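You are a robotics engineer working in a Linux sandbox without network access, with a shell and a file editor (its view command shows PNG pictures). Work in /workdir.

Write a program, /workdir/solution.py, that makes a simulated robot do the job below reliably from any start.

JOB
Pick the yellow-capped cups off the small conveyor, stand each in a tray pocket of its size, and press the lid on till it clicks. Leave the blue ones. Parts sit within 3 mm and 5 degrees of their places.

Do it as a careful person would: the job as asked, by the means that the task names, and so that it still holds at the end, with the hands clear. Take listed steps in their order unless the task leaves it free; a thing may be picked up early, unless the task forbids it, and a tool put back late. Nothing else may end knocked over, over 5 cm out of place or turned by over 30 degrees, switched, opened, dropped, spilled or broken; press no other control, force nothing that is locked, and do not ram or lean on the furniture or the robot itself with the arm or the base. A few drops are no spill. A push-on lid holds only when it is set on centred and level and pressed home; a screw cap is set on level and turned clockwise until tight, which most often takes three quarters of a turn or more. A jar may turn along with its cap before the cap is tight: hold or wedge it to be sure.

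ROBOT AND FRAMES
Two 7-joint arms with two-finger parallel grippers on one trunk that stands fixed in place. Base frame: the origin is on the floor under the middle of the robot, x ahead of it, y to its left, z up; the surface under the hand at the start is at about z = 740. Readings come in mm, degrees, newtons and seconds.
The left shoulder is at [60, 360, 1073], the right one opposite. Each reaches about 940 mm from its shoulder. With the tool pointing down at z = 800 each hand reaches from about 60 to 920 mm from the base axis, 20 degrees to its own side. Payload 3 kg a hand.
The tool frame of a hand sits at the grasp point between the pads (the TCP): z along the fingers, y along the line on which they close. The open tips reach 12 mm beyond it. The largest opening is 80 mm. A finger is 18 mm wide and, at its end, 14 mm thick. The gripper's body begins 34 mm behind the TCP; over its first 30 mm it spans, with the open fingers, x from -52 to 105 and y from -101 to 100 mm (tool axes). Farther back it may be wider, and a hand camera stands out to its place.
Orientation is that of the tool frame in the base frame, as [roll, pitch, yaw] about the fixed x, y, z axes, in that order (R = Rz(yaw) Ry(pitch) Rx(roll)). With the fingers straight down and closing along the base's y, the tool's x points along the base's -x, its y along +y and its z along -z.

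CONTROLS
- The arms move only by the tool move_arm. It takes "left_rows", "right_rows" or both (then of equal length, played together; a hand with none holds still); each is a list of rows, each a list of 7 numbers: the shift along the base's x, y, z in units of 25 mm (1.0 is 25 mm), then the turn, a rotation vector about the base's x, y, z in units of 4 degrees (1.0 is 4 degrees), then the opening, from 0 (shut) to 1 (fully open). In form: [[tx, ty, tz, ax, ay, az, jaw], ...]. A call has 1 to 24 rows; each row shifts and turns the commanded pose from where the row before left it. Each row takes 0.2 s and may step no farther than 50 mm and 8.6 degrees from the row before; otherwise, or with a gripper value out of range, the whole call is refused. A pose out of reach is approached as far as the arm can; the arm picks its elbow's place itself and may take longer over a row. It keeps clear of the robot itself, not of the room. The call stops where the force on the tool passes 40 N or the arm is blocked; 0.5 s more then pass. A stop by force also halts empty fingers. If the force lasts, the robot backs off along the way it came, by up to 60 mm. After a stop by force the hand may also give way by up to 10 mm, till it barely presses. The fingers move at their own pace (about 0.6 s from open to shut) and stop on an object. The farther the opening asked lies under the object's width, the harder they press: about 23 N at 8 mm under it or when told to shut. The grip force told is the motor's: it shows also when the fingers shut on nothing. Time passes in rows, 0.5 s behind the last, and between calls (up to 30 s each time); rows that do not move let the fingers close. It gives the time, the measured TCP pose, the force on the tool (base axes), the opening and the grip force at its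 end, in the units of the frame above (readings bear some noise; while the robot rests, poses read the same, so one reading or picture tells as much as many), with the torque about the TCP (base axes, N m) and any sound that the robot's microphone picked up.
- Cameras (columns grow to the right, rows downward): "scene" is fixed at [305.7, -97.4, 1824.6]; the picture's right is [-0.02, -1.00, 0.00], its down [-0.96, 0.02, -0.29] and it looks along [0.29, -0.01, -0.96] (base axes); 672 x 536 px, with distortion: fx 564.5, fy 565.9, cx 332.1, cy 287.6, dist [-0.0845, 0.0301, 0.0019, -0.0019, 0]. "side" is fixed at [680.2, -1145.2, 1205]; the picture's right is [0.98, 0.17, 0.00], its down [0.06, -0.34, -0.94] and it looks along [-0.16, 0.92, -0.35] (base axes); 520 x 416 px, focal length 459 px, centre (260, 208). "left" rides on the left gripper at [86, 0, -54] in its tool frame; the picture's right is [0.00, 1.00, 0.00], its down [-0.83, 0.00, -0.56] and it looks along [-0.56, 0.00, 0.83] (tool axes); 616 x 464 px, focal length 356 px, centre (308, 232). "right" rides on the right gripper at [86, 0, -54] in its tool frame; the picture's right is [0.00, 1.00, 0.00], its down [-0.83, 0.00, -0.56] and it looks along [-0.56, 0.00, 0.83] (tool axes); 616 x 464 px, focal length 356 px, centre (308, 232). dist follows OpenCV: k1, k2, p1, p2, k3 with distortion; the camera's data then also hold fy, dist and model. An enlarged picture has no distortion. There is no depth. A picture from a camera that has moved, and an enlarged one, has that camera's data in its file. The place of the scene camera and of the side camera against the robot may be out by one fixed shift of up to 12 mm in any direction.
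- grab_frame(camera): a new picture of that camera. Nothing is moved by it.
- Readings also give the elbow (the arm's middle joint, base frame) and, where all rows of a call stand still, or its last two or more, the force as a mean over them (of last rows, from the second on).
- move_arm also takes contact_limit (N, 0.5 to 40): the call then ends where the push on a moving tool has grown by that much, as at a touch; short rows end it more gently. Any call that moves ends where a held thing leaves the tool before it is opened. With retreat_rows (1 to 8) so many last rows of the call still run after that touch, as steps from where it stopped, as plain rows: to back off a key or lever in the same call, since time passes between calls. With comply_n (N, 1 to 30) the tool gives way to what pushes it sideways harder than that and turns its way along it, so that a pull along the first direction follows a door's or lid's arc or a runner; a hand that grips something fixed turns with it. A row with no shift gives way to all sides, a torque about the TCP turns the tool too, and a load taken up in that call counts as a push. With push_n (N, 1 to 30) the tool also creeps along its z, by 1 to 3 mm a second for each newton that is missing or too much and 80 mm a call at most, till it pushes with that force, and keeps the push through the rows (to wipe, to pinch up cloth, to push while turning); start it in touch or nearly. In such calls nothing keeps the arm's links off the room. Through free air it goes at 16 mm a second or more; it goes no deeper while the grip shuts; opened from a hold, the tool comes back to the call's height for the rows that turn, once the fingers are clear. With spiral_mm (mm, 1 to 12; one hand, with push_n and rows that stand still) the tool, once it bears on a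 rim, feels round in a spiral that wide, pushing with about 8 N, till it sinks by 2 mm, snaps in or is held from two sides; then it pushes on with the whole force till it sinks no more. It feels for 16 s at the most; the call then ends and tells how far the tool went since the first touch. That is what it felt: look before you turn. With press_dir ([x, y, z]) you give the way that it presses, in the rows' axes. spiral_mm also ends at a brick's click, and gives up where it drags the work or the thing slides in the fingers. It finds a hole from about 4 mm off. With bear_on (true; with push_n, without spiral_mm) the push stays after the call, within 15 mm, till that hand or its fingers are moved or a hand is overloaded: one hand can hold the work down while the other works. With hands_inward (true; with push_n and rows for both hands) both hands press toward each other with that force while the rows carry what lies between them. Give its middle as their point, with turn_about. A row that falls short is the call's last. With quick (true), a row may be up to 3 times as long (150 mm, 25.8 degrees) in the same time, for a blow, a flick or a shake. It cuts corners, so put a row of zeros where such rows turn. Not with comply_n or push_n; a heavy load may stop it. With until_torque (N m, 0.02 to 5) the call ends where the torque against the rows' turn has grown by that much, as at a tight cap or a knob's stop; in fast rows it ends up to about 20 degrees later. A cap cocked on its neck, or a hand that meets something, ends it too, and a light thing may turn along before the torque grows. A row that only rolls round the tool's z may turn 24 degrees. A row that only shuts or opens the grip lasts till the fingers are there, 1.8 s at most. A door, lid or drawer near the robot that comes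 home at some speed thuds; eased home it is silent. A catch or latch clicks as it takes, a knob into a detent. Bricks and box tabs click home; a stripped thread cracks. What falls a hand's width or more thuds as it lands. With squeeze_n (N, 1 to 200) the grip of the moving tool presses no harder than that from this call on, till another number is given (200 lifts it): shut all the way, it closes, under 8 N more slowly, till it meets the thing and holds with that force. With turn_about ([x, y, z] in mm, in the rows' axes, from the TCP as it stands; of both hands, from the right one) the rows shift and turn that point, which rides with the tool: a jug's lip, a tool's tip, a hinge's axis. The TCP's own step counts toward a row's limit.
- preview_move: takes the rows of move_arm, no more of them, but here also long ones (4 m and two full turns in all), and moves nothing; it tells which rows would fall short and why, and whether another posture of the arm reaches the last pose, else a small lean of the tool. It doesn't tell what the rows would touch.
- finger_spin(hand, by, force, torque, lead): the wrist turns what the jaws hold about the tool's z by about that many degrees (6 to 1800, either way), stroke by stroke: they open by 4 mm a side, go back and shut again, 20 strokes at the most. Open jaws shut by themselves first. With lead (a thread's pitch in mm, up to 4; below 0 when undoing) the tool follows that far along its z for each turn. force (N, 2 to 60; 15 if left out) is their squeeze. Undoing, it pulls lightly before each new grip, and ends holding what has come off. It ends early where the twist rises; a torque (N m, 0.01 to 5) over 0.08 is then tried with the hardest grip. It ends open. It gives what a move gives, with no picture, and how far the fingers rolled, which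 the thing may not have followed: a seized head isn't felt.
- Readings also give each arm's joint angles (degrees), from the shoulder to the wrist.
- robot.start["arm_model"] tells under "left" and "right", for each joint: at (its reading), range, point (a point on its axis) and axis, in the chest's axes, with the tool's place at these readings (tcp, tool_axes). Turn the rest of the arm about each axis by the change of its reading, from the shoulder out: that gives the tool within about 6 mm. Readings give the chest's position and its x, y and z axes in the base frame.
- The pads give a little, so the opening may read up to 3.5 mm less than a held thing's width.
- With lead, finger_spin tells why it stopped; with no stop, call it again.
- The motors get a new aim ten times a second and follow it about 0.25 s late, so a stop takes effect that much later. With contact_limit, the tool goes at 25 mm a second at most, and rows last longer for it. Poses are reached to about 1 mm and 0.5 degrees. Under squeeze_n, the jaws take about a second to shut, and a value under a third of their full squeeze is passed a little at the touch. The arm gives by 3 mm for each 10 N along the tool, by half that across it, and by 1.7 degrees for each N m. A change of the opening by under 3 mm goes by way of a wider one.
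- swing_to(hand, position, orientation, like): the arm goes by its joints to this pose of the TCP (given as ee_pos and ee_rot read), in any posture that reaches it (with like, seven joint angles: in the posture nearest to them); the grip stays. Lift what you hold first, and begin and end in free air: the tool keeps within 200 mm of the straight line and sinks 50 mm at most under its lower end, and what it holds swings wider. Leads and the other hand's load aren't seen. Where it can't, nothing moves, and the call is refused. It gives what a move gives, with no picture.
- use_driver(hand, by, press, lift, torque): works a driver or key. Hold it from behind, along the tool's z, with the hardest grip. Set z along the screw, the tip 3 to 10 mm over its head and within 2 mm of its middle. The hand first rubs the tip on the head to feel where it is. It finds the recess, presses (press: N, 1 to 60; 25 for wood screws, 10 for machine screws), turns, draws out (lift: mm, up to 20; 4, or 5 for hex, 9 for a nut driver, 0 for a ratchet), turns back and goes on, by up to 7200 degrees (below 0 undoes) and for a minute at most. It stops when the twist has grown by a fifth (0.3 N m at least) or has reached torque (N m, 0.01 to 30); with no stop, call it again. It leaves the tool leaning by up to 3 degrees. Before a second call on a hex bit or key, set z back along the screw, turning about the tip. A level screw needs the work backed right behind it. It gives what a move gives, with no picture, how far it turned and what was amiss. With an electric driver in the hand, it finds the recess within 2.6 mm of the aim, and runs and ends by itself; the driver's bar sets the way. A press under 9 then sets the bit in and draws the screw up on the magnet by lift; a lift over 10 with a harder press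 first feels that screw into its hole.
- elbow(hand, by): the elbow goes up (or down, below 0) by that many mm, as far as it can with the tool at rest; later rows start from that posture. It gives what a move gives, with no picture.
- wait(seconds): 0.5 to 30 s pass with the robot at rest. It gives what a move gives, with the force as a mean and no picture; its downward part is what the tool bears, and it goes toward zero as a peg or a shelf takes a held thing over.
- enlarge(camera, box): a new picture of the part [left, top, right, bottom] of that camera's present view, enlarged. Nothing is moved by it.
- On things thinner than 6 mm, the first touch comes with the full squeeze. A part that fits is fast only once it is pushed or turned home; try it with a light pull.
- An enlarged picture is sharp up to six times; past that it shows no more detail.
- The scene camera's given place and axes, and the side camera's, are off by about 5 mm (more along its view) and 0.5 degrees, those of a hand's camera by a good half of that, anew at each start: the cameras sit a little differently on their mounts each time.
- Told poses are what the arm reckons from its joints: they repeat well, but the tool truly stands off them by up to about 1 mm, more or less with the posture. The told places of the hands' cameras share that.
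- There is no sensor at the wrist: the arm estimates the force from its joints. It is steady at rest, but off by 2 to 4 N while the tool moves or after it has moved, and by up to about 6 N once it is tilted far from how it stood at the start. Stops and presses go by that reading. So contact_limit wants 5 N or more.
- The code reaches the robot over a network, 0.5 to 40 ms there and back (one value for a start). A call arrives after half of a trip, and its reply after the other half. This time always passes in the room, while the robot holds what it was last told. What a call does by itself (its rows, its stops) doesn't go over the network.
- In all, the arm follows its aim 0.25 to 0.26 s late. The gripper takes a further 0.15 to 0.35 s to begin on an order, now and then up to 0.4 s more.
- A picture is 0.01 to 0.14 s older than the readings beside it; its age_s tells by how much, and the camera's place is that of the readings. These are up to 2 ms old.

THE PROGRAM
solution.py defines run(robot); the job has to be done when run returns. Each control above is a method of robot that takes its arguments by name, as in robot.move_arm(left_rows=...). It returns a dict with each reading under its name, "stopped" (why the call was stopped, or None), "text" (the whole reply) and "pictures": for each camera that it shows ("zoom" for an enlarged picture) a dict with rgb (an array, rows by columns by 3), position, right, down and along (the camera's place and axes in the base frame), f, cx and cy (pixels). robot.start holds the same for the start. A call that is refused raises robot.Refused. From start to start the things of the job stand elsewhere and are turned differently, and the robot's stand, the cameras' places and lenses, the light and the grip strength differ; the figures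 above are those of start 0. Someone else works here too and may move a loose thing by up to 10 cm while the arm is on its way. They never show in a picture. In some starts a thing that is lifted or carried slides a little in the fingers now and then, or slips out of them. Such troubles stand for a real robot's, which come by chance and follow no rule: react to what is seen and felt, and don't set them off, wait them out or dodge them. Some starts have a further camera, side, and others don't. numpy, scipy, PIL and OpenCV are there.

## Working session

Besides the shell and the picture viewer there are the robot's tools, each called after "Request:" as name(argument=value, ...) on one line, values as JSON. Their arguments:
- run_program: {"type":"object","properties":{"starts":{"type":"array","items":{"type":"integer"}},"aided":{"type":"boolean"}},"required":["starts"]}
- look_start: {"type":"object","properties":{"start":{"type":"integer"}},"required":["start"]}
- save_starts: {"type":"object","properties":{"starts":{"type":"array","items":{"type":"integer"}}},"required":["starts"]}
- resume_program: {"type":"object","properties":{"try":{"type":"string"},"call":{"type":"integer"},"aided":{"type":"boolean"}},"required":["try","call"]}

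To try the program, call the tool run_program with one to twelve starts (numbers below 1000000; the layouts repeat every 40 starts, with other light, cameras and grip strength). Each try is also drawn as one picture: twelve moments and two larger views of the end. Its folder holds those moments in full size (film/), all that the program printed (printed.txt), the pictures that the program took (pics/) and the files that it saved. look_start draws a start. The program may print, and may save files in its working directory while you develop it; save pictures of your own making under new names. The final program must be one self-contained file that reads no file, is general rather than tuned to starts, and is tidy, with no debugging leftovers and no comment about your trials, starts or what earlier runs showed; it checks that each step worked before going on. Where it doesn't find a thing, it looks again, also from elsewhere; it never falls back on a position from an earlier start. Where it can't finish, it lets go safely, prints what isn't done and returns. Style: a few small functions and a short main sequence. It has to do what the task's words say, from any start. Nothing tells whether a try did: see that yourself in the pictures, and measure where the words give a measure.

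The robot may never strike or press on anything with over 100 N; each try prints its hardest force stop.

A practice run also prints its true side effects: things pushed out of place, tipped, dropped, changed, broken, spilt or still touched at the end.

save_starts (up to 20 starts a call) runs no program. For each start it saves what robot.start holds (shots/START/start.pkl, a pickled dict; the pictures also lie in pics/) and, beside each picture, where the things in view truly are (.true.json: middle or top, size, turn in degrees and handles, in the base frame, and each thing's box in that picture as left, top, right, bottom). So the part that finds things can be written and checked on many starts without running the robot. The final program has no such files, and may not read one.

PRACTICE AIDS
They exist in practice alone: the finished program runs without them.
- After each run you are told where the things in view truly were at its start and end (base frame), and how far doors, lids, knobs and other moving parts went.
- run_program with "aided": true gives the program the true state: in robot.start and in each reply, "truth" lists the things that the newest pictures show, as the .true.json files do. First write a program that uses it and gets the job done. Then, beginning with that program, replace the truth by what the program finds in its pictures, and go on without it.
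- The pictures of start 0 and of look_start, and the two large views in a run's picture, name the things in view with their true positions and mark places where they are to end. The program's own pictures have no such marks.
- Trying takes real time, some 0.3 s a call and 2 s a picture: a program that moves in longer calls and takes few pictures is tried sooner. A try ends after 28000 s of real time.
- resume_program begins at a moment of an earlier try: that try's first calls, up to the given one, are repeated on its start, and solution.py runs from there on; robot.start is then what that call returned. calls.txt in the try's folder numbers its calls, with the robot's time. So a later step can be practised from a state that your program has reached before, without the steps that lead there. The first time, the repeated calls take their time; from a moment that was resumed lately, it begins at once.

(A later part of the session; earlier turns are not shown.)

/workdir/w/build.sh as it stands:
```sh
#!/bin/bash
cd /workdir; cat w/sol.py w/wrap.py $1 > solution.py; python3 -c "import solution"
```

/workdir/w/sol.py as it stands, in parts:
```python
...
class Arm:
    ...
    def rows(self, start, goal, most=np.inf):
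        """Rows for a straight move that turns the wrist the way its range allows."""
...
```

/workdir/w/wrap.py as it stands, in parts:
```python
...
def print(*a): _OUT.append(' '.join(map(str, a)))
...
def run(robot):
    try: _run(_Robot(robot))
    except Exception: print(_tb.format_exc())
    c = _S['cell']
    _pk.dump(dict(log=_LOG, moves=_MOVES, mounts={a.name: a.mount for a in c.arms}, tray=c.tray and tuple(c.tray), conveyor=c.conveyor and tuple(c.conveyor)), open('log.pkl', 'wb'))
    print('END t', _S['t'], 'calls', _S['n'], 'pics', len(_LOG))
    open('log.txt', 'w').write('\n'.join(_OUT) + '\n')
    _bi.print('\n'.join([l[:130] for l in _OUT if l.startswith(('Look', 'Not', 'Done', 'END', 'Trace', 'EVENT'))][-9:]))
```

Request:
run_program(starts=[14,15,16,17,18,20], aided=true)

```text
start 14: the program ran to its end; ended at 331 s after 211 calls; force stops 0; side effects: none; picture: runs/014_start14/film.png
truly, at the start (base frame, mm): large yellow-capped cup middle [756.0, 272.0, 828.0], turned -98.0 degrees; large yellow-capped cup middle [755.0, -187.0, 828.0], turned 104.0 degrees; medium yellow-capped cup middle [749.0, 200.0, 823.0], turned -24.0 degrees; medium yellow-capped cup middle [770.0, 70.0, 823.0], turned -169.0 degrees; medium yellow-capped cup middle [772.0, -117.0, 823.0], turned 176.0 degrees; medium yellow-capped cup middle [700.0, -345.0, 826.0], turned 96.0 degrees; small yellow-capped cup middle [718.0, -6.0, 819.0], turned 170.0 degrees; small yellow-capped cup middle [761.0, -378.0, 819.0], turned 60.0 degrees; clear lid middle [519.0, 248.0, 783.0], turned 70.0 degrees; large blue-capped cup middle [757.0, -260.0, 828.0], turned -50.0 degrees; small blue-capped cup middle [747.0, -65.0, 819.0], turned -70.0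 degrees; black pocket tray middle [565.0, -70.0, 749.0], turned -90.0 degrees; cup kit leaflet middle [938.0, -140.0, 873.0], turned -89.0 degrees; medium blue-capped cup middle [749.0, 130.0, 823.0], turned -90.0 degrees
truly, at the end (base frame, mm): large yellow-capped cup middle [599.0, 16.0, 776.0], turned 3.0 degrees; large yellow-capped cup middle [539.0, 16.0, 776.0], turned 104.0 degrees; medium yellow-capped cup middle [537.0, -104.0, 771.0], turned -23.0 degrees; medium yellow-capped cup middle [598.0, -103.0, 771.0], turned -169.0 degrees; medium yellow-capped cup middle [537.0, -45.0, 771.0], turned -139.0 degrees; medium yellow-capped cup middle [598.0, -45.0, 771.0], turned 65.0 degrees; small yellow-capped cup middle [539.0, -159.0, 767.0], turned 150.0 degrees; small yellow-capped cup middle [598.0, -159.0, 767.0], turned 90.0 degrees; clear lid middle [564.0, -72.0, 789.0], turned 90.0 degrees; scrap tray middle [570.0, -760.0, 757.0], turned -90.0 degrees
Done: the cups are packed and the lid has clicked.
END t 331.2 calls 211 pics 44

start 15: the program ran to its end; ended at 364 s after 242 calls; force stops 0; side effects: none; picture: runs/014_start15/film.png
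truly, at the start (base frame, mm): large yellow-capped cup middle [769.0, 112.0, 828.0], turned -100.0 degrees; large yellow-capped cup middle [729.0, -290.0, 828.0], turned -53.0 degrees; medium yellow-capped cup middle [705.0, 103.0, 825.0], turned 84.0 degrees; medium yellow-capped cup middle [740.0, -56.0, 823.0], turned 120.0 degrees; medium yellow-capped cup middle [748.0, -225.0, 823.0], turned 62.0 degrees; medium yellow-capped cup middle [782.0, -459.0, 825.0], turned -169.0 degrees; small yellow-capped cup middle [759.0, -114.0, 819.0], turned 7.0 degrees; small yellow-capped cup middle [725.0, -508.0, 819.0], turned -56.0 degrees; clear lid middle [456.0, 90.0, 783.0], turned 4.0 degrees; medium blue-capped cup middle [749.0, 30.0, 823.0], turned -90.0 degrees; large blue-capped cup middle [757.0, -360.0, 828.0], turned -50.0 degrees; black pocket tray middle [565.0, -170.0, 749.0], turned -90.0 degrees; small blue-capped cup middle [747.0, -165.0, 819.0], turned -70.0 degrees
truly, at the end (base frame, mm): large yellow-capped cup middle [540.0, -83.0, 776.0], turned -100.0 degrees; large yellow-capped cup middle [600.0, -82.0, 776.0], turned -70.0 degrees; medium yellow-capped cup middle [540.0, -203.0, 771.0], turned 79.0 degrees; medium yellow-capped cup middle [600.0, -203.0, 771.0], turned 125.0 degrees; medium yellow-capped cup middle [541.0, -145.0, 771.0], turned 107.0 degrees; medium yellow-capped cup middle [599.0, -144.0, 771.0], turned 171.0 degrees; small yellow-capped cup middle [601.0, -258.0, 767.0], turned 17.0 degrees; small yellow-capped cup middle [541.0, -258.0, 767.0], turned -56.0 degrees; clear lid middle [566.0, -170.0, 789.0], turned 90.0 degrees; scrap tray middle [570.0, -860.0, 757.0], turned -90.0 degrees
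EVENT slide large yellow-capped cup [-0.3 -0.1 33.9] tilt 0 t 78.5
EVENT slide clear lid [  5.4  58.5 128.1] tilt 0 t 328.1
Looking again: what the hand held has slipped out.
Done: the cups are packed and the lid has clicked.
END t 363.6 calls 242 pics 49

start 16: the program ran to its end; ended at 360 s after 210 calls; force stops 1, the hardest at 40 N; side effects: none; picture: runs/014_start16/film.png
truly, at the start (base frame, mm): large yellow-capped cup middle [777.0, 128.0, 828.0], turned 46.0 degrees; large yellow-capped cup middle [779.0, -340.0, 828.0], turned -53.0 degrees; medium yellow-capped cup middle [785.0, 44.0, 823.0], turned -175.0 degrees; medium yellow-capped cup middle [816.0, -141.0, 823.0], turned -149.0 degrees; medium yellow-capped cup middle [809.0, -275.0, 823.0], turned 58.0 degrees; medium yellow-capped cup middle [786.0, -505.0, 823.0], turned 167.0 degrees; small yellow-capped cup middle [742.0, -222.0, 822.0], turned 56.0 degrees; small yellow-capped cup middle [823.0, -561.0, 819.0], turned -113.0 degrees; clear lid middle [556.0, 181.0, 783.0], turned 167.0 degrees; black pocket tray middle [615.0, -220.0, 749.0], turned -90.0 degrees; large blue-capped cup middle [807.0, -410.0, 828.0], turned -50.0 degrees; medium blue-capped cup middle [799.0, -20.0, 823.0], turned -90.0 degrees; small blue-capped cup middle [797.0, -215.0, 819.0], turned -70.0 degrees
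truly, at the end (base frame, mm): large yellow-capped cup middle [648.0, -133.0, 776.0], turned 97.0 degrees; large yellow-capped cup middle [590.0, -134.0, 776.0], turned -57.0 degrees; medium yellow-capped cup middle [589.0, -195.0, 771.0], turned 123.0 degrees; medium yellow-capped cup middle [648.0, -253.0, 771.0], turned -143.0 degrees; medium yellow-capped cup middle [648.0, -195.0, 771.0], turned 69.0 degrees; medium yellow-capped cup middle [589.0, -253.0, 771.0], turned -180.0 degrees; small yellow-capped cup middle [589.0, -309.0, 767.0], turned 60.0 degrees; small yellow-capped cup middle [650.0, -309.0, 767.0], turned -102.0 degrees; clear lid middle [615.0, -221.0, 789.0], turned 90.0 degrees
Done: the cups are packed and the lid has clicked.
END t 359.5 calls 210 pics 43

start 17: the program ran to its end; ended at 317 s after 207 calls; force stops 0; side effects: none; picture: runs/014_start17/film.png
truly, at the start (base frame, mm): large yellow-capped cup middle [749.0, 150.0, 828.0], turned -85.0 degrees; large yellow-capped cup middle [764.0, -260.0, 828.0], turned -50.0 degrees; medium yellow-capped cup middle [722.0, 92.0, 823.0], turned 83.0 degrees; medium yellow-capped cup middle [745.0, -33.0, 823.0], turned -17.0 degrees; medium yellow-capped cup middle [770.0, -93.0, 823.0], turned 171.0 degrees; medium yellow-capped cup middle [764.0, -440.0, 823.0], turned 133.0 degrees; small yellow-capped cup middle [714.0, -104.0, 819.0], turned 54.0 degrees; small yellow-capped cup middle [704.0, -432.0, 820.0], turned -45.0 degrees; clear lid middle [499.0, 192.0, 783.0], turned 70.0 degrees; small blue-capped cup middle [747.0, -165.0, 819.0], turned -70.0 degrees; black pocket tray middle [565.0, -170.0, 749.0], turned -90.0 degrees; large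 blue-capped cup middle [757.0, -360.0, 828.0], turned -50.0 degrees; medium blue-capped cup middle [749.0, 30.0, 823.0], turned -90.0 degrees; cup kit leaflet middle [945.0, -159.0, 873.0], turned -86.0 degrees
truly, at the end (base frame, mm): large yellow-capped cup middle [541.0, -80.0, 776.0], turned -96.0 degrees; large yellow-capped cup middle [601.0, -81.0, 776.0], turned -50.0 degrees; medium yellow-capped cup middle [541.0, -201.0, 771.0], turned 83.0 degrees; medium yellow-capped cup middle [601.0, -201.0, 771.0], turned -17.0 degrees; medium yellow-capped cup middle [541.0, -144.0, 771.0], turned -145.0 degrees; medium yellow-capped cup middle [601.0, -144.0, 771.0], turned 142.0 degrees; small yellow-capped cup middle [600.0, -257.0, 767.0], turned 55.0 degrees; small yellow-capped cup middle [540.0, -257.0, 767.0], turned 1.0 degrees; clear lid middle [566.0, -169.0, 789.0], turned 90.0 degrees; scrap tray middle [570.0, -860.0, 757.0], turned -90.0 degrees
Done: the cups are packed and the lid has clicked.
END t 316.7 calls 207 pics 43

start 18: the program ran to its end; ended at 352 s after 213 calls; force stops 0; side effects: none; picture: runs/014_start18/film.png
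truly, at the start (base frame, mm): large yellow-capped cup middle [821.0, 119.0, 828.0], turned -85.0 degrees; large yellow-capped cup middle [818.0, -558.0, 828.0], turned 94.0 degrees; medium yellow-capped cup middle [750.0, 136.0, 826.0], turned -49.0 degrees; medium yellow-capped cup middle [783.0, -80.0, 823.0], turned 128.0 degrees; medium yellow-capped cup middle [804.0, -295.0, 823.0], turned 29.0 degrees; medium yellow-capped cup middle [770.0, -478.0, 823.0], turned 98.0 degrees; small yellow-capped cup middle [797.0, -148.0, 819.0], turned 118.0 degrees; small yellow-capped cup middle [753.0, -561.0, 821.0], turned -61.0 degrees; clear lid middle [481.0, 51.0, 783.0], turned -163.0 degrees; black pocket tray middle [615.0, -220.0, 749.0], turned -90.0 degrees; small blue-capped cup middle [797.0, -215.0, 819.0], turned -70.0 degrees; large blue-capped cup middle [807.0, -410.0, 828.0], turned -50.0 degrees; medium blue-capped cup middle [799.0, -20.0, 823.0], turned -90.0 degrees; cup kit leaflet middle [977.0, -169.0, 873.0], turned -93.0 degrees
truly, at the end (base frame, mm): large yellow-capped cup middle [648.0, -133.0, 776.0], turned -59.0 degrees; large yellow-capped cup middle [590.0, -132.0, 776.0], turned 100.0 degrees; medium yellow-capped cup middle [590.0, -195.0, 771.0], turned -50.0 degrees; medium yellow-capped cup middle [650.0, -251.0, 771.0], turned 124.0 degrees; medium yellow-capped cup middle [648.0, -194.0, 771.0], turned 24.0 degrees; medium yellow-capped cup middle [590.0, -253.0, 771.0], turned 72.0 degrees; small yellow-capped cup middle [590.0, -310.0, 767.0], turned 121.0 degrees; small yellow-capped cup middle [649.0, -309.0, 767.0], turned -61.0 degrees; clear lid middle [615.0, -220.0, 789.0], turned -89.0 degrees
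Done: the cups are packed and the lid has clicked.
END t 352.0 calls 213 pics 43

start 20: the program ran to its end; ended at 367 s after 214 calls; force stops 0; side effects: none; picture: runs/014_start20/film.png
truly, at the start (base frame, mm): large yellow-capped cup middle [714.0, 46.0, 830.0], turned 41.0 degrees; large yellow-capped cup middle [755.0, -385.0, 828.0], turned -95.0 degrees; medium yellow-capped cup middle [781.0, 12.0, 825.0], turned -148.0 degrees; medium yellow-capped cup middle [731.0, -134.0, 823.0], turned 32.0 degrees; medium yellow-capped cup middle [753.0, -322.0, 823.0], turned -21.0 degrees; medium yellow-capped cup middle [725.0, -540.0, 823.0], turned -175.0 degrees; small yellow-capped cup middle [722.0, -196.0, 819.0], turned 148.0 degrees; small yellow-capped cup middle [705.0, -632.0, 820.0], turned 50.0 degrees; clear lid middle [507.0, 100.0, 783.0], turned -63.0 degrees; black pocket tray middle [565.0, -270.0, 749.0], turned -90.0 degrees; medium blue-capped cup middle [749.0, -70.0, 823.0], turned -90.0 degrees; small blue-capped cup middle [747.0, -265.0, 819.0], turned -70.0 degrees; large blue-capped cup middle [757.0, -460.0, 828.0], turned -50.0 degrees
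truly, at the end (base frame, mm): large yellow-capped cup middle [599.0, -182.0, 776.0], turned 40.0 degrees; large yellow-capped cup middle [540.0, -182.0, 776.0], turned -101.0 degrees; medium yellow-capped cup middle [541.0, -242.0, 771.0], turned 145.0 degrees; medium yellow-capped cup middle [599.0, -300.0, 771.0], turned 38.0 degrees; medium yellow-capped cup middle [599.0, -242.0, 771.0], turned -45.0 degrees; medium yellow-capped cup middle [540.0, -300.0, 771.0], turned -140.0 degrees; small yellow-capped cup middle [541.0, -357.0, 767.0], turned 148.0 degrees; small yellow-capped cup middle [601.0, -356.0, 767.0], turned 24.0 degrees; clear lid middle [566.0, -269.0, 789.0], turned -90.0 degrees
Done: the cups are packed and the lid has clicked.
END t 366.9 calls 214 pics 44
```

```bash
cd /workdir; grep -n -B12 -A6 "passed its limit" runs/014_start16/log.txt | cut -c1-230; echo; grep -n -B5 -A14 "EVENT" runs/014_start15/log.txt | cut -c1-230
```

```text
216-FIT_TRAY [ 613.9 -221.9  740. ] 0.21  (0.0s)
217-   seen b28(794,-215,818)/5 | loose 0 missing 0 lid [554.9 179.9 740. ] 167.2
218-  #196 t334 r 21  [574.9, 175.1, 917.6] [-179.9, 0.1, -12.4] F [-0.1, 1.3, 1.2] op 79.9  
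219-  #197 PIC 40 pick_lid
220-   seen  | loose 0 missing 0 lid [555.5 181.3 740. ] 166.8
221-  #198 t335 r 1  [554.8, 181.7, 899.9] [-179.8, -0.1, -13.4] F [-2.2, 2.8, 0.2] op 40.0  
222-  #199 t339 r 3 {'contact_limit': 8} [555.8, 180.9, 820.7] [-179.8, -0.1, -13.4] F [-0.1, 0.4, 1.3] op 40.0  
223-  #200 t340 r 1  [555.8, 181.0, 820.4] [179.6, 0.1, -13.4] F [-0.5, -0.3, 2.0] op 17.8  
224-  #201 t341 r 1  [554.6, 180.9, 850.9] [180.0, 0.0, -13.4] F [-1.9, 2.0, -1.5] op 17.8  
225-  #202 t345 r 16  [614.2, -221.4, 902.5] [-179.7, -0.2, -89.3] F [-0.1, 1.8, 0.5] op 17.8  
226-  #203 PIC 41 handle_offset
227-  #204 t349 r 3 {'contact_limit': 8} [614.7, -220.8, 827.8] [179.6, 0.1, -89.8] F [0.2, 0.1, 1.1] op 17.8 stopped in row 3 (right hand): the force on the tool changed by as much as was asked; the  
228:  #205 t350 r 10 {'push_n': 22} [614.8, -220.4, 826.6] [179.7, 0.0, -89.8] F [-2.4, 1.4, 0.9] op 17.8 stopped in row 4 (right hand): the force on the tool passed its limit at 40 N (the reading snap
229-  #206 t352 r 1  [615.3, -220.4, 826.5] [179.7, 0.0, -89.8] F [0.2, 1.9, 1.5] op 28.9  
230-  #207 t352 r 2  [615.7, -220.7, 899.5] [179.7, 0.0, -89.8] F [0.6, 1.5, -0.3] op 28.9  
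231-  #208 t355 r 12  [593.5, -220.8, 931.2] [179.9, 0.2, -179.7] F [1.6, 1.0, -0.1] op 79.9  
232-  #209 PIC 42 close_tray
233-   seen b28(794,-215,818)/5 | loose 0 missing 0 lid [ 614.4 -221.6  746.3] 90.3
234-Done: the cups are packed and the lid has clicked.

48-  #39 t68 r 1  [729.6, -290.9, 900.1] [179.8, -0.1, -29.8] F [-0.2, 0.6, -1.1] op 45.8  
49-  #40 t71 r 3 {'contact_limit': 8} [729.3, -291.2, 828.2] [-179.9, -0.1, -30.2] F [0.5, 0.3, -0.1] op 45.8  
50-  #41 t73 r 1  [729.3, -291.2, 828.3] [-179.9, -0.1, -30.2] F [0.9, 0.0, -0.4] op 33.9  
51-  #42 t74 r 1  [730.3, -291.1, 860.0] [-179.8, 0.2, -30.2] F [-0.7, 0.8, -1.1] op 33.9  
52-  #44 t76 r 11  [600.3, -82.0, 842.3] [180.0, 0.3, -29.7] F [-0.5, 0.8, -0.4] op 33.9  
53:EVENT slide large yellow-capped cup [-0.3 -0.1 33.9] tilt 0 t 78.5
54-  #45 t78 r 2 {'contact_limit': 8} [600.4, -82.1, 810.2] [179.9, -0.2, -30.1] F [0.2, 0.5, 0.2] op 9.4 stopped in row 2 (right hand): the force on the tool changed by as much as was asked; the  
55-  #47 t81 r 11  [405.4, -291.1, 899.6] [179.9, -0.2, -30.1] F [-2.5, 1.6, -0.9] op 9.4  
56-  #48 t86 r 4 {'contact_limit': 8} [406.3, -291.1, 800.2] [179.9, -0.2, -30.1] F [0.8, 0.2, 1.7] op 9.4 stopped in row 4 (right hand): the force on the tool changed by as much as was asked; the  
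57-  #49 t88 r 1  [406.3, -291.1, 800.2] [179.9, 0.3, -30.1] F [0.3, 0.5, 1.5] op 20.3  
58-  #50 t89 r 3  [406.2, -291.4, 899.6] [180.0, 0.2, -30.1] F [0.9, -0.6, -0.3] op 20.3  
59-  #51 t93 r 19  [324.5, -291.2, 964.7] [179.9, 0.3, 180.0] F [1.1, 1.4, -0.9] op 79.4  
60-  #52 PIC 15 put_down
61-   seen y44(405,-290,765) | loose 8 missing 8 lid [457.9  89.1 740. ] 4.5
62-  #53 t95 r 6  [522.6, -170.4, 910.8] [-179.9, -0.4, -179.8] F [-0.3, 0.1, -0.7] op 79.4  
63-  #54 PIC 16 inspect_tray
64-FIT_TRAY [ 566.8 -170.6  740. ] 0.10  (0.0s)
65-   seen b28(746,-165,818)/5 | loose 8 missing 8 lid [457.9  89.1 740. ] 4.5
66-PLAN_GRASP y44(405,-290,765) right yaw 0 lean 0 [true large ye d=[ 0.4 -0.4  0.8] tilt 0 yaw -55.0] (1.1s)
67-  #57 t98 r 5  [405.3, -290.4, 900.2] [179.8, -0.1, -179.9] F [1.8, 0.3, 0.4] op 79.4  
--
240-   seen  | loose 0 missing 0 lid [456.8  88.9 740. ] 4.2
241-  #217 t321 r 1  [456.4, 88.7, 899.8] [179.9, -0.2, -175.2] F [1.4, 1.2, 1.2] op 39.5  
242-  #218 t324 r 3 {'contact_limit': 8} [456.8, 89.4, 821.3] [-180.0, -0.2, -175.7] F [1.8, 0.7, 0.7] op 39.5  
243-  #219 t325 r 1  [456.8, 89.3, 821.4] [179.6, 0.2, -175.7] F [1.7, -0.4, 1.0] op 17.8  
244-  #220 t326 r 1  [457.5, 88.0, 850.5] [-180.0, -0.2, -176.2] F [1.5, 0.3, -1.8] op 17.8  
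245:EVENT slide clear lid [  5.4  58.5 128.1] tilt 0 t 328.1
246-  #221 t328 r 16  [489.1, 13.7, 950.0] [-179.7, 0.5, -151.6] F [1.4, -0.7, -0.4] op 0.0 stopped in row 8 (right hand): the held thing left the tool; the commanded pose is now the 
247-Looking again: what the hand held has slipped out.
248-  #222 t330 r 5  [487.3, 16.5, 951.0] [-179.8, 0.4, -151.6] F [0.3, -0.3, 0.3] op 15.0  
249-  #223 t331 r 4  [408.0, 13.5, 965.1] [-179.8, 0.2, 179.6] F [0.9, 0.8, -0.7] op 80.1  
250-  #224 PIC 44 recover
251-   seen b36(746,30,824)/7 | loose 0 missing 0 lid [458.   62.5 740. ] 24.0
252-  #225 t333 r 6  [522.9, -171.4, 910.9] [179.8, -0.4, -179.6] F [0.0, 1.2, 0.9] op 80.1  
253-  #226 PIC 45 inspect_tray
254-FIT_TRAY [ 567.5 -171.1  740. ] 0.21  (0.0s)
255-   seen b28(745,-166,818)/5 | loose 0 missing 0 lid [458.   62.5 740. ] 24.0
256-  #227 t336 r 7  [439.2, 54.8, 918.8] [-179.7, 0.3, -156.0] F [0.4, 0.1, 1.0] op 80.1  
257-  #228 PIC 46 pick_lid
258-   seen  | loose 0 missing 0 lid [457.8  62.1 740. ] 24.0
259-  #229 t338 r 1  [458.4, 61.9, 900.3] [179.8, -0.2, -156.0] F [1.5, 0.6, 0.7] op 39.9  
```

View /workdir/runs/014_start15/film.png

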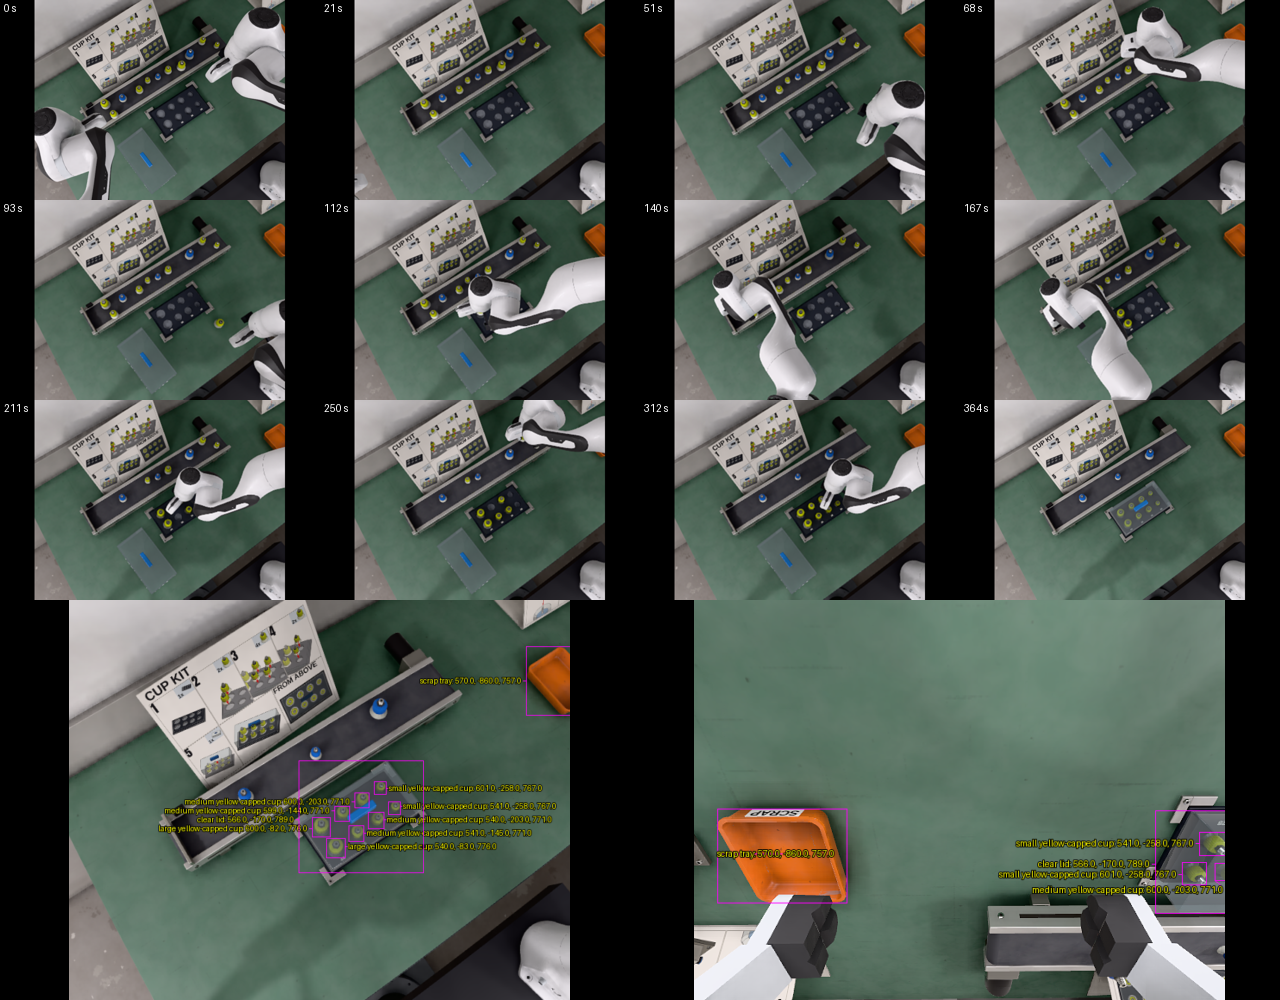

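```bash
cd /workdir/w; cat > drop.py <<'EOF'

# ======== development: opens the fingers mid-carry to exercise the recovery ========
_send = Arm.send
_D = dict(cup=3, lid=1, rng=None)
def _send2(s, rows, **k):
    if _D['rng'] is None: _D['rng'] = np.random.default_rng(int(abs(sum(s.robot.start['left_ee_pos'])) * 10) + int(s.robot.start['pictures']['scene']['rgb'][::50, ::50].sum()))
    kind = 'lid' if isinstance(s.load, Pose) else 'cup'
    if s.load and not k and len(rows) > 5 and _D[kind] and _D['rng'].random() < (0.45 if kind == 'cup' else 1):
        _D[kind] -= 1; n = int(_D['rng'].integers(1, min(len(rows), 18) + 1)); rows = [list(r) for r in (rows + [[0] * 7] * 3)[:n + 2]]
        for r in rows[n - 1:]: r[6] = (s.opening + 10) / 80
        print('EVENT test drop', kind, n)
        load, s.load = s.load, None; _send(s, rows); s.load = load
        return _send(s, [[0] * 7])
    return _send(s, rows, **k)
Arm.send = _send2
EOF
sed -i 's/\]\[-9:\]))/][-14:]))/' wrap.py; ./build.sh w/drop.py
```

```text
(no output)
```

Request:
run_program(starts=[21,22,23,24], aided=true)

```text
start 21: the program ran to its end; ended at 502 s after 362 calls; force stops 0; side effects: none; picture: runs/015_start21/film.png
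truly, at the start (base frame, mm): large yellow-capped cup middle [760.0, 206.0, 828.0], turned -88.0 degrees; large yellow-capped cup middle [732.0, -241.0, 828.0], turned -58.0 degrees; medium yellow-capped cup middle [682.0, 169.0, 826.0], turned -76.0 degrees; medium yellow-capped cup middle [767.0, 23.0, 823.0], turned 155.0 degrees; medium yellow-capped cup middle [761.0, -174.0, 823.0], turned 67.0 degrees; medium yellow-capped cup middle [774.0, -405.0, 823.0], turned 122.0 degrees; small yellow-capped cup middle [757.0, 134.0, 819.0], turned 57.0 degrees; small yellow-capped cup middle [774.0, -503.0, 819.0], turned -97.0 degrees; clear lid middle [487.0, 244.0, 783.0], turned 77.0 degrees; small blue-capped cup middle [747.0, -115.0, 819.0], turned -70.0 degrees; large blue-capped cup middle [757.0, -310.0, 828.0], turned -50.0 degrees; black pocket tray middle [565.0, -120.0, 749.0], turned -90.0 degrees; medium blue-capped cup middle [749.0, 80.0, 823.0], turned -90.0 degrees; cup kit leaflet middle [949.0, -154.0, 873.0], turned -93.0 degrees
truly, at the end (base frame, mm): large yellow-capped cup middle [598.0, -34.0, 776.0], turned -88.0 degrees; large yellow-capped cup middle [764.0, -276.0, 821.0], turned -62.0 degrees; medium yellow-capped cup middle [539.0, -96.0, 771.0], turned -107.0 degrees; medium yellow-capped cup middle [657.0, -132.0, 755.0], turned 60.0 degrees; medium yellow-capped cup middle [539.0, -154.0, 771.0], turned 77.0 degrees; medium yellow-capped cup middle [597.0, -153.0, 771.0], turned 124.0 degrees; small yellow-capped cup middle [538.0, -210.0, 767.0], turned 28.0 degrees; small yellow-capped cup middle [599.0, -210.0, 767.0], turned -129.0 degrees; clear lid middle [487.0, 244.0, 783.0], turned 77.0 degrees; scrap tray middle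 [570.0, -810.0, 757.0], turned -90.0 degrees
Looking again: what the hand held has slipped out.
Looking again: there is no room to grip a cup.
Looking again: there is no room to grip a cup.
Looking again: there is no room to grip a cup.
Looking again: there is no room to grip a cup.
Looking again: there is no room to grip a cup.
Looking again: there is no room to grip a cup.
Looking again: there is no room to grip a cup.
Looking again: there is no room to grip a cup.
Looking again: there is no room to grip a cup.
Looking again: there is no room to grip a cup.
Looking again: there is no room to grip a cup.
Not done: there is no room to grip a cup. 2 pockets are empty and the lid is not on.
END t 502.4 calls 362 pics 89

start 22: the program ran to its end; ended at 374 s after 283 calls; force stops 0; side effects: none; picture: runs/015_start22/film.png
truly, at the start (base frame, mm): large yellow-capped cup middle [744.0, 165.0, 828.0], turned -26.0 degrees; large yellow-capped cup middle [729.0, -290.0, 828.0], turned -53.0 degrees; medium yellow-capped cup middle [738.0, 90.0, 823.0], turned -25.0 degrees; medium yellow-capped cup middle [736.0, -25.0, 823.0], turned 2.0 degrees; medium yellow-capped cup middle [759.0, -225.0, 823.0], turned 58.0 degrees; medium yellow-capped cup middle [749.0, -486.0, 823.0], turned 64.0 degrees; small yellow-capped cup middle [757.0, -104.0, 819.0], turned 107.0 degrees; small yellow-capped cup middle [712.0, -544.0, 819.0], turned 25.0 degrees; clear lid middle [497.0, 101.0, 783.0], turned 177.0 degrees; medium blue-capped cup middle [749.0, 30.0, 823.0], turned -90.0 degrees; black pocket tray middle [565.0, -170.0, 749.0], turned -90.0 degrees; small blue-capped cup middle [747.0, -165.0, 819.0], turned -70.0 degrees;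 large blue-capped cup middle [757.0, -360.0, 828.0], turned -50.0 degrees
truly, at the end (base frame, mm): large yellow-capped cup middle [601.0, -81.0, 776.0], turned 4.0 degrees; large yellow-capped cup middle [540.0, -80.0, 776.0], turned -54.0 degrees; medium yellow-capped cup middle [540.0, -201.0, 771.0], turned -24.0 degrees; medium yellow-capped cup middle [600.0, -202.0, 771.0], turned -47.0 degrees; medium yellow-capped cup middle [540.0, -144.0, 771.0], turned 101.0 degrees; medium yellow-capped cup middle [575.0, -112.0, 772.0], turned 133.0 degrees; small yellow-capped cup middle [540.0, -257.0, 767.0], turned 87.0 degrees; small yellow-capped cup middle [630.0, -328.0, 752.0], turned 94.0 degrees; clear lid middle [497.0, 101.0, 783.0], turned 177.0 degrees; scrap tray middle [570.0, -860.0, 757.0], turned -90.0 degrees
Looking again: there is no room to grip a cup.
Looking again: there is no room to grip a cup.
Looking again: there is no room to grip a cup.
Looking again: there is no room to grip a cup.
Looking again: there is no room to grip a cup.
Looking again: there is no room to grip a cup.
Looking again: there is no room to grip a cup.
Looking again: there is no room to grip a cup.
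Looking again: there is no room to grip a cup.
Looking again: there is no room to grip a cup.
Looking again: there is no room to grip a cup.
Looking again: there is no room to grip a cup.
Not done: there is no room to grip a cup. 2 pockets are empty and the lid is not on.
END t 373.8 calls 283 pics 76

start 23: the program ran to its end; ended at 2017 s after 1301 calls; force stops 0; side effects: none; picture: runs/015_start23/film.png
truly, at the start (base frame, mm): large yellow-capped cup middle [769.0, 81.0, 828.0], turned 174.0 degrees; large yellow-capped cup middle [729.0, -390.0, 828.0], turned -53.0 degrees; medium yellow-capped cup middle [766.0, 14.0, 823.0], turned -163.0 degrees; medium yellow-capped cup middle [729.0, -133.0, 823.0], turned 170.0 degrees; medium yellow-capped cup middle [759.0, -325.0, 823.0], turned 58.0 degrees; medium yellow-capped cup middle [755.0, -551.0, 823.0], turned -50.0 degrees; small yellow-capped cup middle [730.0, -190.0, 819.0], turned -65.0 degrees; small yellow-capped cup middle [788.0, -621.0, 821.0], turned 1.0 degrees; clear lid middle [474.0, 39.0, 783.0], turned 180.0 degrees; black pocket tray middle [565.0, -270.0, 749.0], turned -90.0 degrees; large blue-capped cup middle [757.0, -460.0, 828.0], turned -50.0 degrees; small blue-capped cup middle [747.0, -265.0, 819.0], turned -70.0 degrees; medium blue-capped cup middle [749.0, -70.0, 823.0], turned -90.0 degrees
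truly, at the end (base frame, mm): large yellow-capped cup middle [540.0, -57.0, 759.0], turned -2.0 degrees; large yellow-capped cup middle [540.0, -185.0, 776.0], turned -58.0 degrees; medium yellow-capped cup middle [943.0, -4.0, 761.0], turned -146.0 degrees; medium yellow-capped cup middle [541.0, -246.0, 771.0], turned 175.0 degrees; medium yellow-capped cup middle [600.0, -304.0, 771.0], turned 61.0 degrees; medium yellow-capped cup middle [540.0, -305.0, 771.0], turned -50.0 degrees; small yellow-capped cup middle [600.0, -360.0, 767.0], turned -65.0 degrees; small yellow-capped cup middle [539.0, -360.0, 767.0], turned -40.0 degrees; clear lid middle [474.0, 39.0, 783.0], turned 180.0 degrees
Looking again: a cup is not as it was seen before.
EVENT moved medium yellow-capped cup [755.0, -370.0, 823.0] [760.0, -395.0, 823.0] tilt 0 t 567.3
Looking again: there is no room to grip a cup.
Looking again: there is no room to grip a cup.
Looking again: a cup is not as it was seen before.
Looking again: a yellow-capped cup is missing.
Looking again: there is no room to grip a cup.
Looking again: there is no room to grip a cup.
Looking again: a yellow-capped cup is missing.
Looking again: there is no room to grip a cup.
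Looking again: there is no room to grip a cup.
Looking again: a cup is not as it was seen before.
Not done: a yellow-capped cup is missing. 2 pockets are empty and the lid is not on.
END t 2016.7 calls 1301 pics 552

start 24: the program ran to its end; ended at 550 s after 363 calls; force stops 0; side effects: none; picture: runs/015_start24/film.png
truly, at the start (base frame, mm): large yellow-capped cup middle [794.0, 208.0, 828.0], turned -88.0 degrees; large yellow-capped cup middle [822.0, -191.0, 828.0], turned -16.0 degrees; medium yellow-capped cup middle [819.0, 138.0, 823.0], turned -31.0 degrees; medium yellow-capped cup middle [805.0, 17.0, 823.0], turned 27.0 degrees; medium yellow-capped cup middle [759.0, -239.0, 825.0], turned 7.0 degrees; medium yellow-capped cup middle [797.0, -425.0, 823.0], turned -117.0 degrees; small yellow-capped cup middle [772.0, -61.0, 819.0], turned -153.0 degrees; small yellow-capped cup middle [764.0, -167.0, 819.0], turned 103.0 degrees; clear lid middle [538.0, 214.0, 783.0], turned -146.0 degrees; medium blue-capped cup middle [799.0, 80.0, 823.0], turned -90.0 degrees; scrap tray middle [620.0, -810.0, 757.0], turned -90.0 degrees
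truly, at the end (base frame, mm): large yellow-capped cup middle [592.0, -33.0, 776.0], turned -100.0 degrees; large yellow-capped cup middle [651.0, -35.0, 776.0], turned -16.0 degrees; medium yellow-capped cup middle [590.0, -153.0, 771.0], turned -27.0 degrees; medium yellow-capped cup middle [651.0, -154.0, 771.0], turned 26.0 degrees; medium yellow-capped cup middle [590.0, -97.0, 771.0], turned 74.0 degrees; medium yellow-capped cup middle [650.0, -97.0, 771.0], turned -166.0 degrees; small yellow-capped cup middle [590.0, -210.0, 767.0], turned -154.0 degrees; small yellow-capped cup middle [651.0, -211.0, 767.0], turned 101.0 degrees; clear lid middle [616.0, -122.0, 789.0], turned -90.0 degrees; scrap tray middle [620.0, -810.0, 757.0], turned -90.0 degrees
Looking again: a cup is not as it was seen before.
EVENT test drop cup 2
Looking again: what the hand held has slipped out.
EVENT test drop cup 8
Looking again: what the hand held has slipped out.
EVENT test drop cup 4
EVENT moved medium yellow-capped cup [597.0, -117.0, 810.0] [627.0, -88.0, 772.0] tilt 92 t 242.9
Looking again: what the hand held has slipped out.
EVENT moved medium yellow-capped cup [457.0, -241.0, 805.0] [409.0, -237.0, 755.0] tilt 97 t 302.2
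EVENT test drop lid 10
Looking again: what the hand held has slipped out.
Done: the cups are packed and the lid has clicked.
END t 549.6 calls 363 pics 70
```

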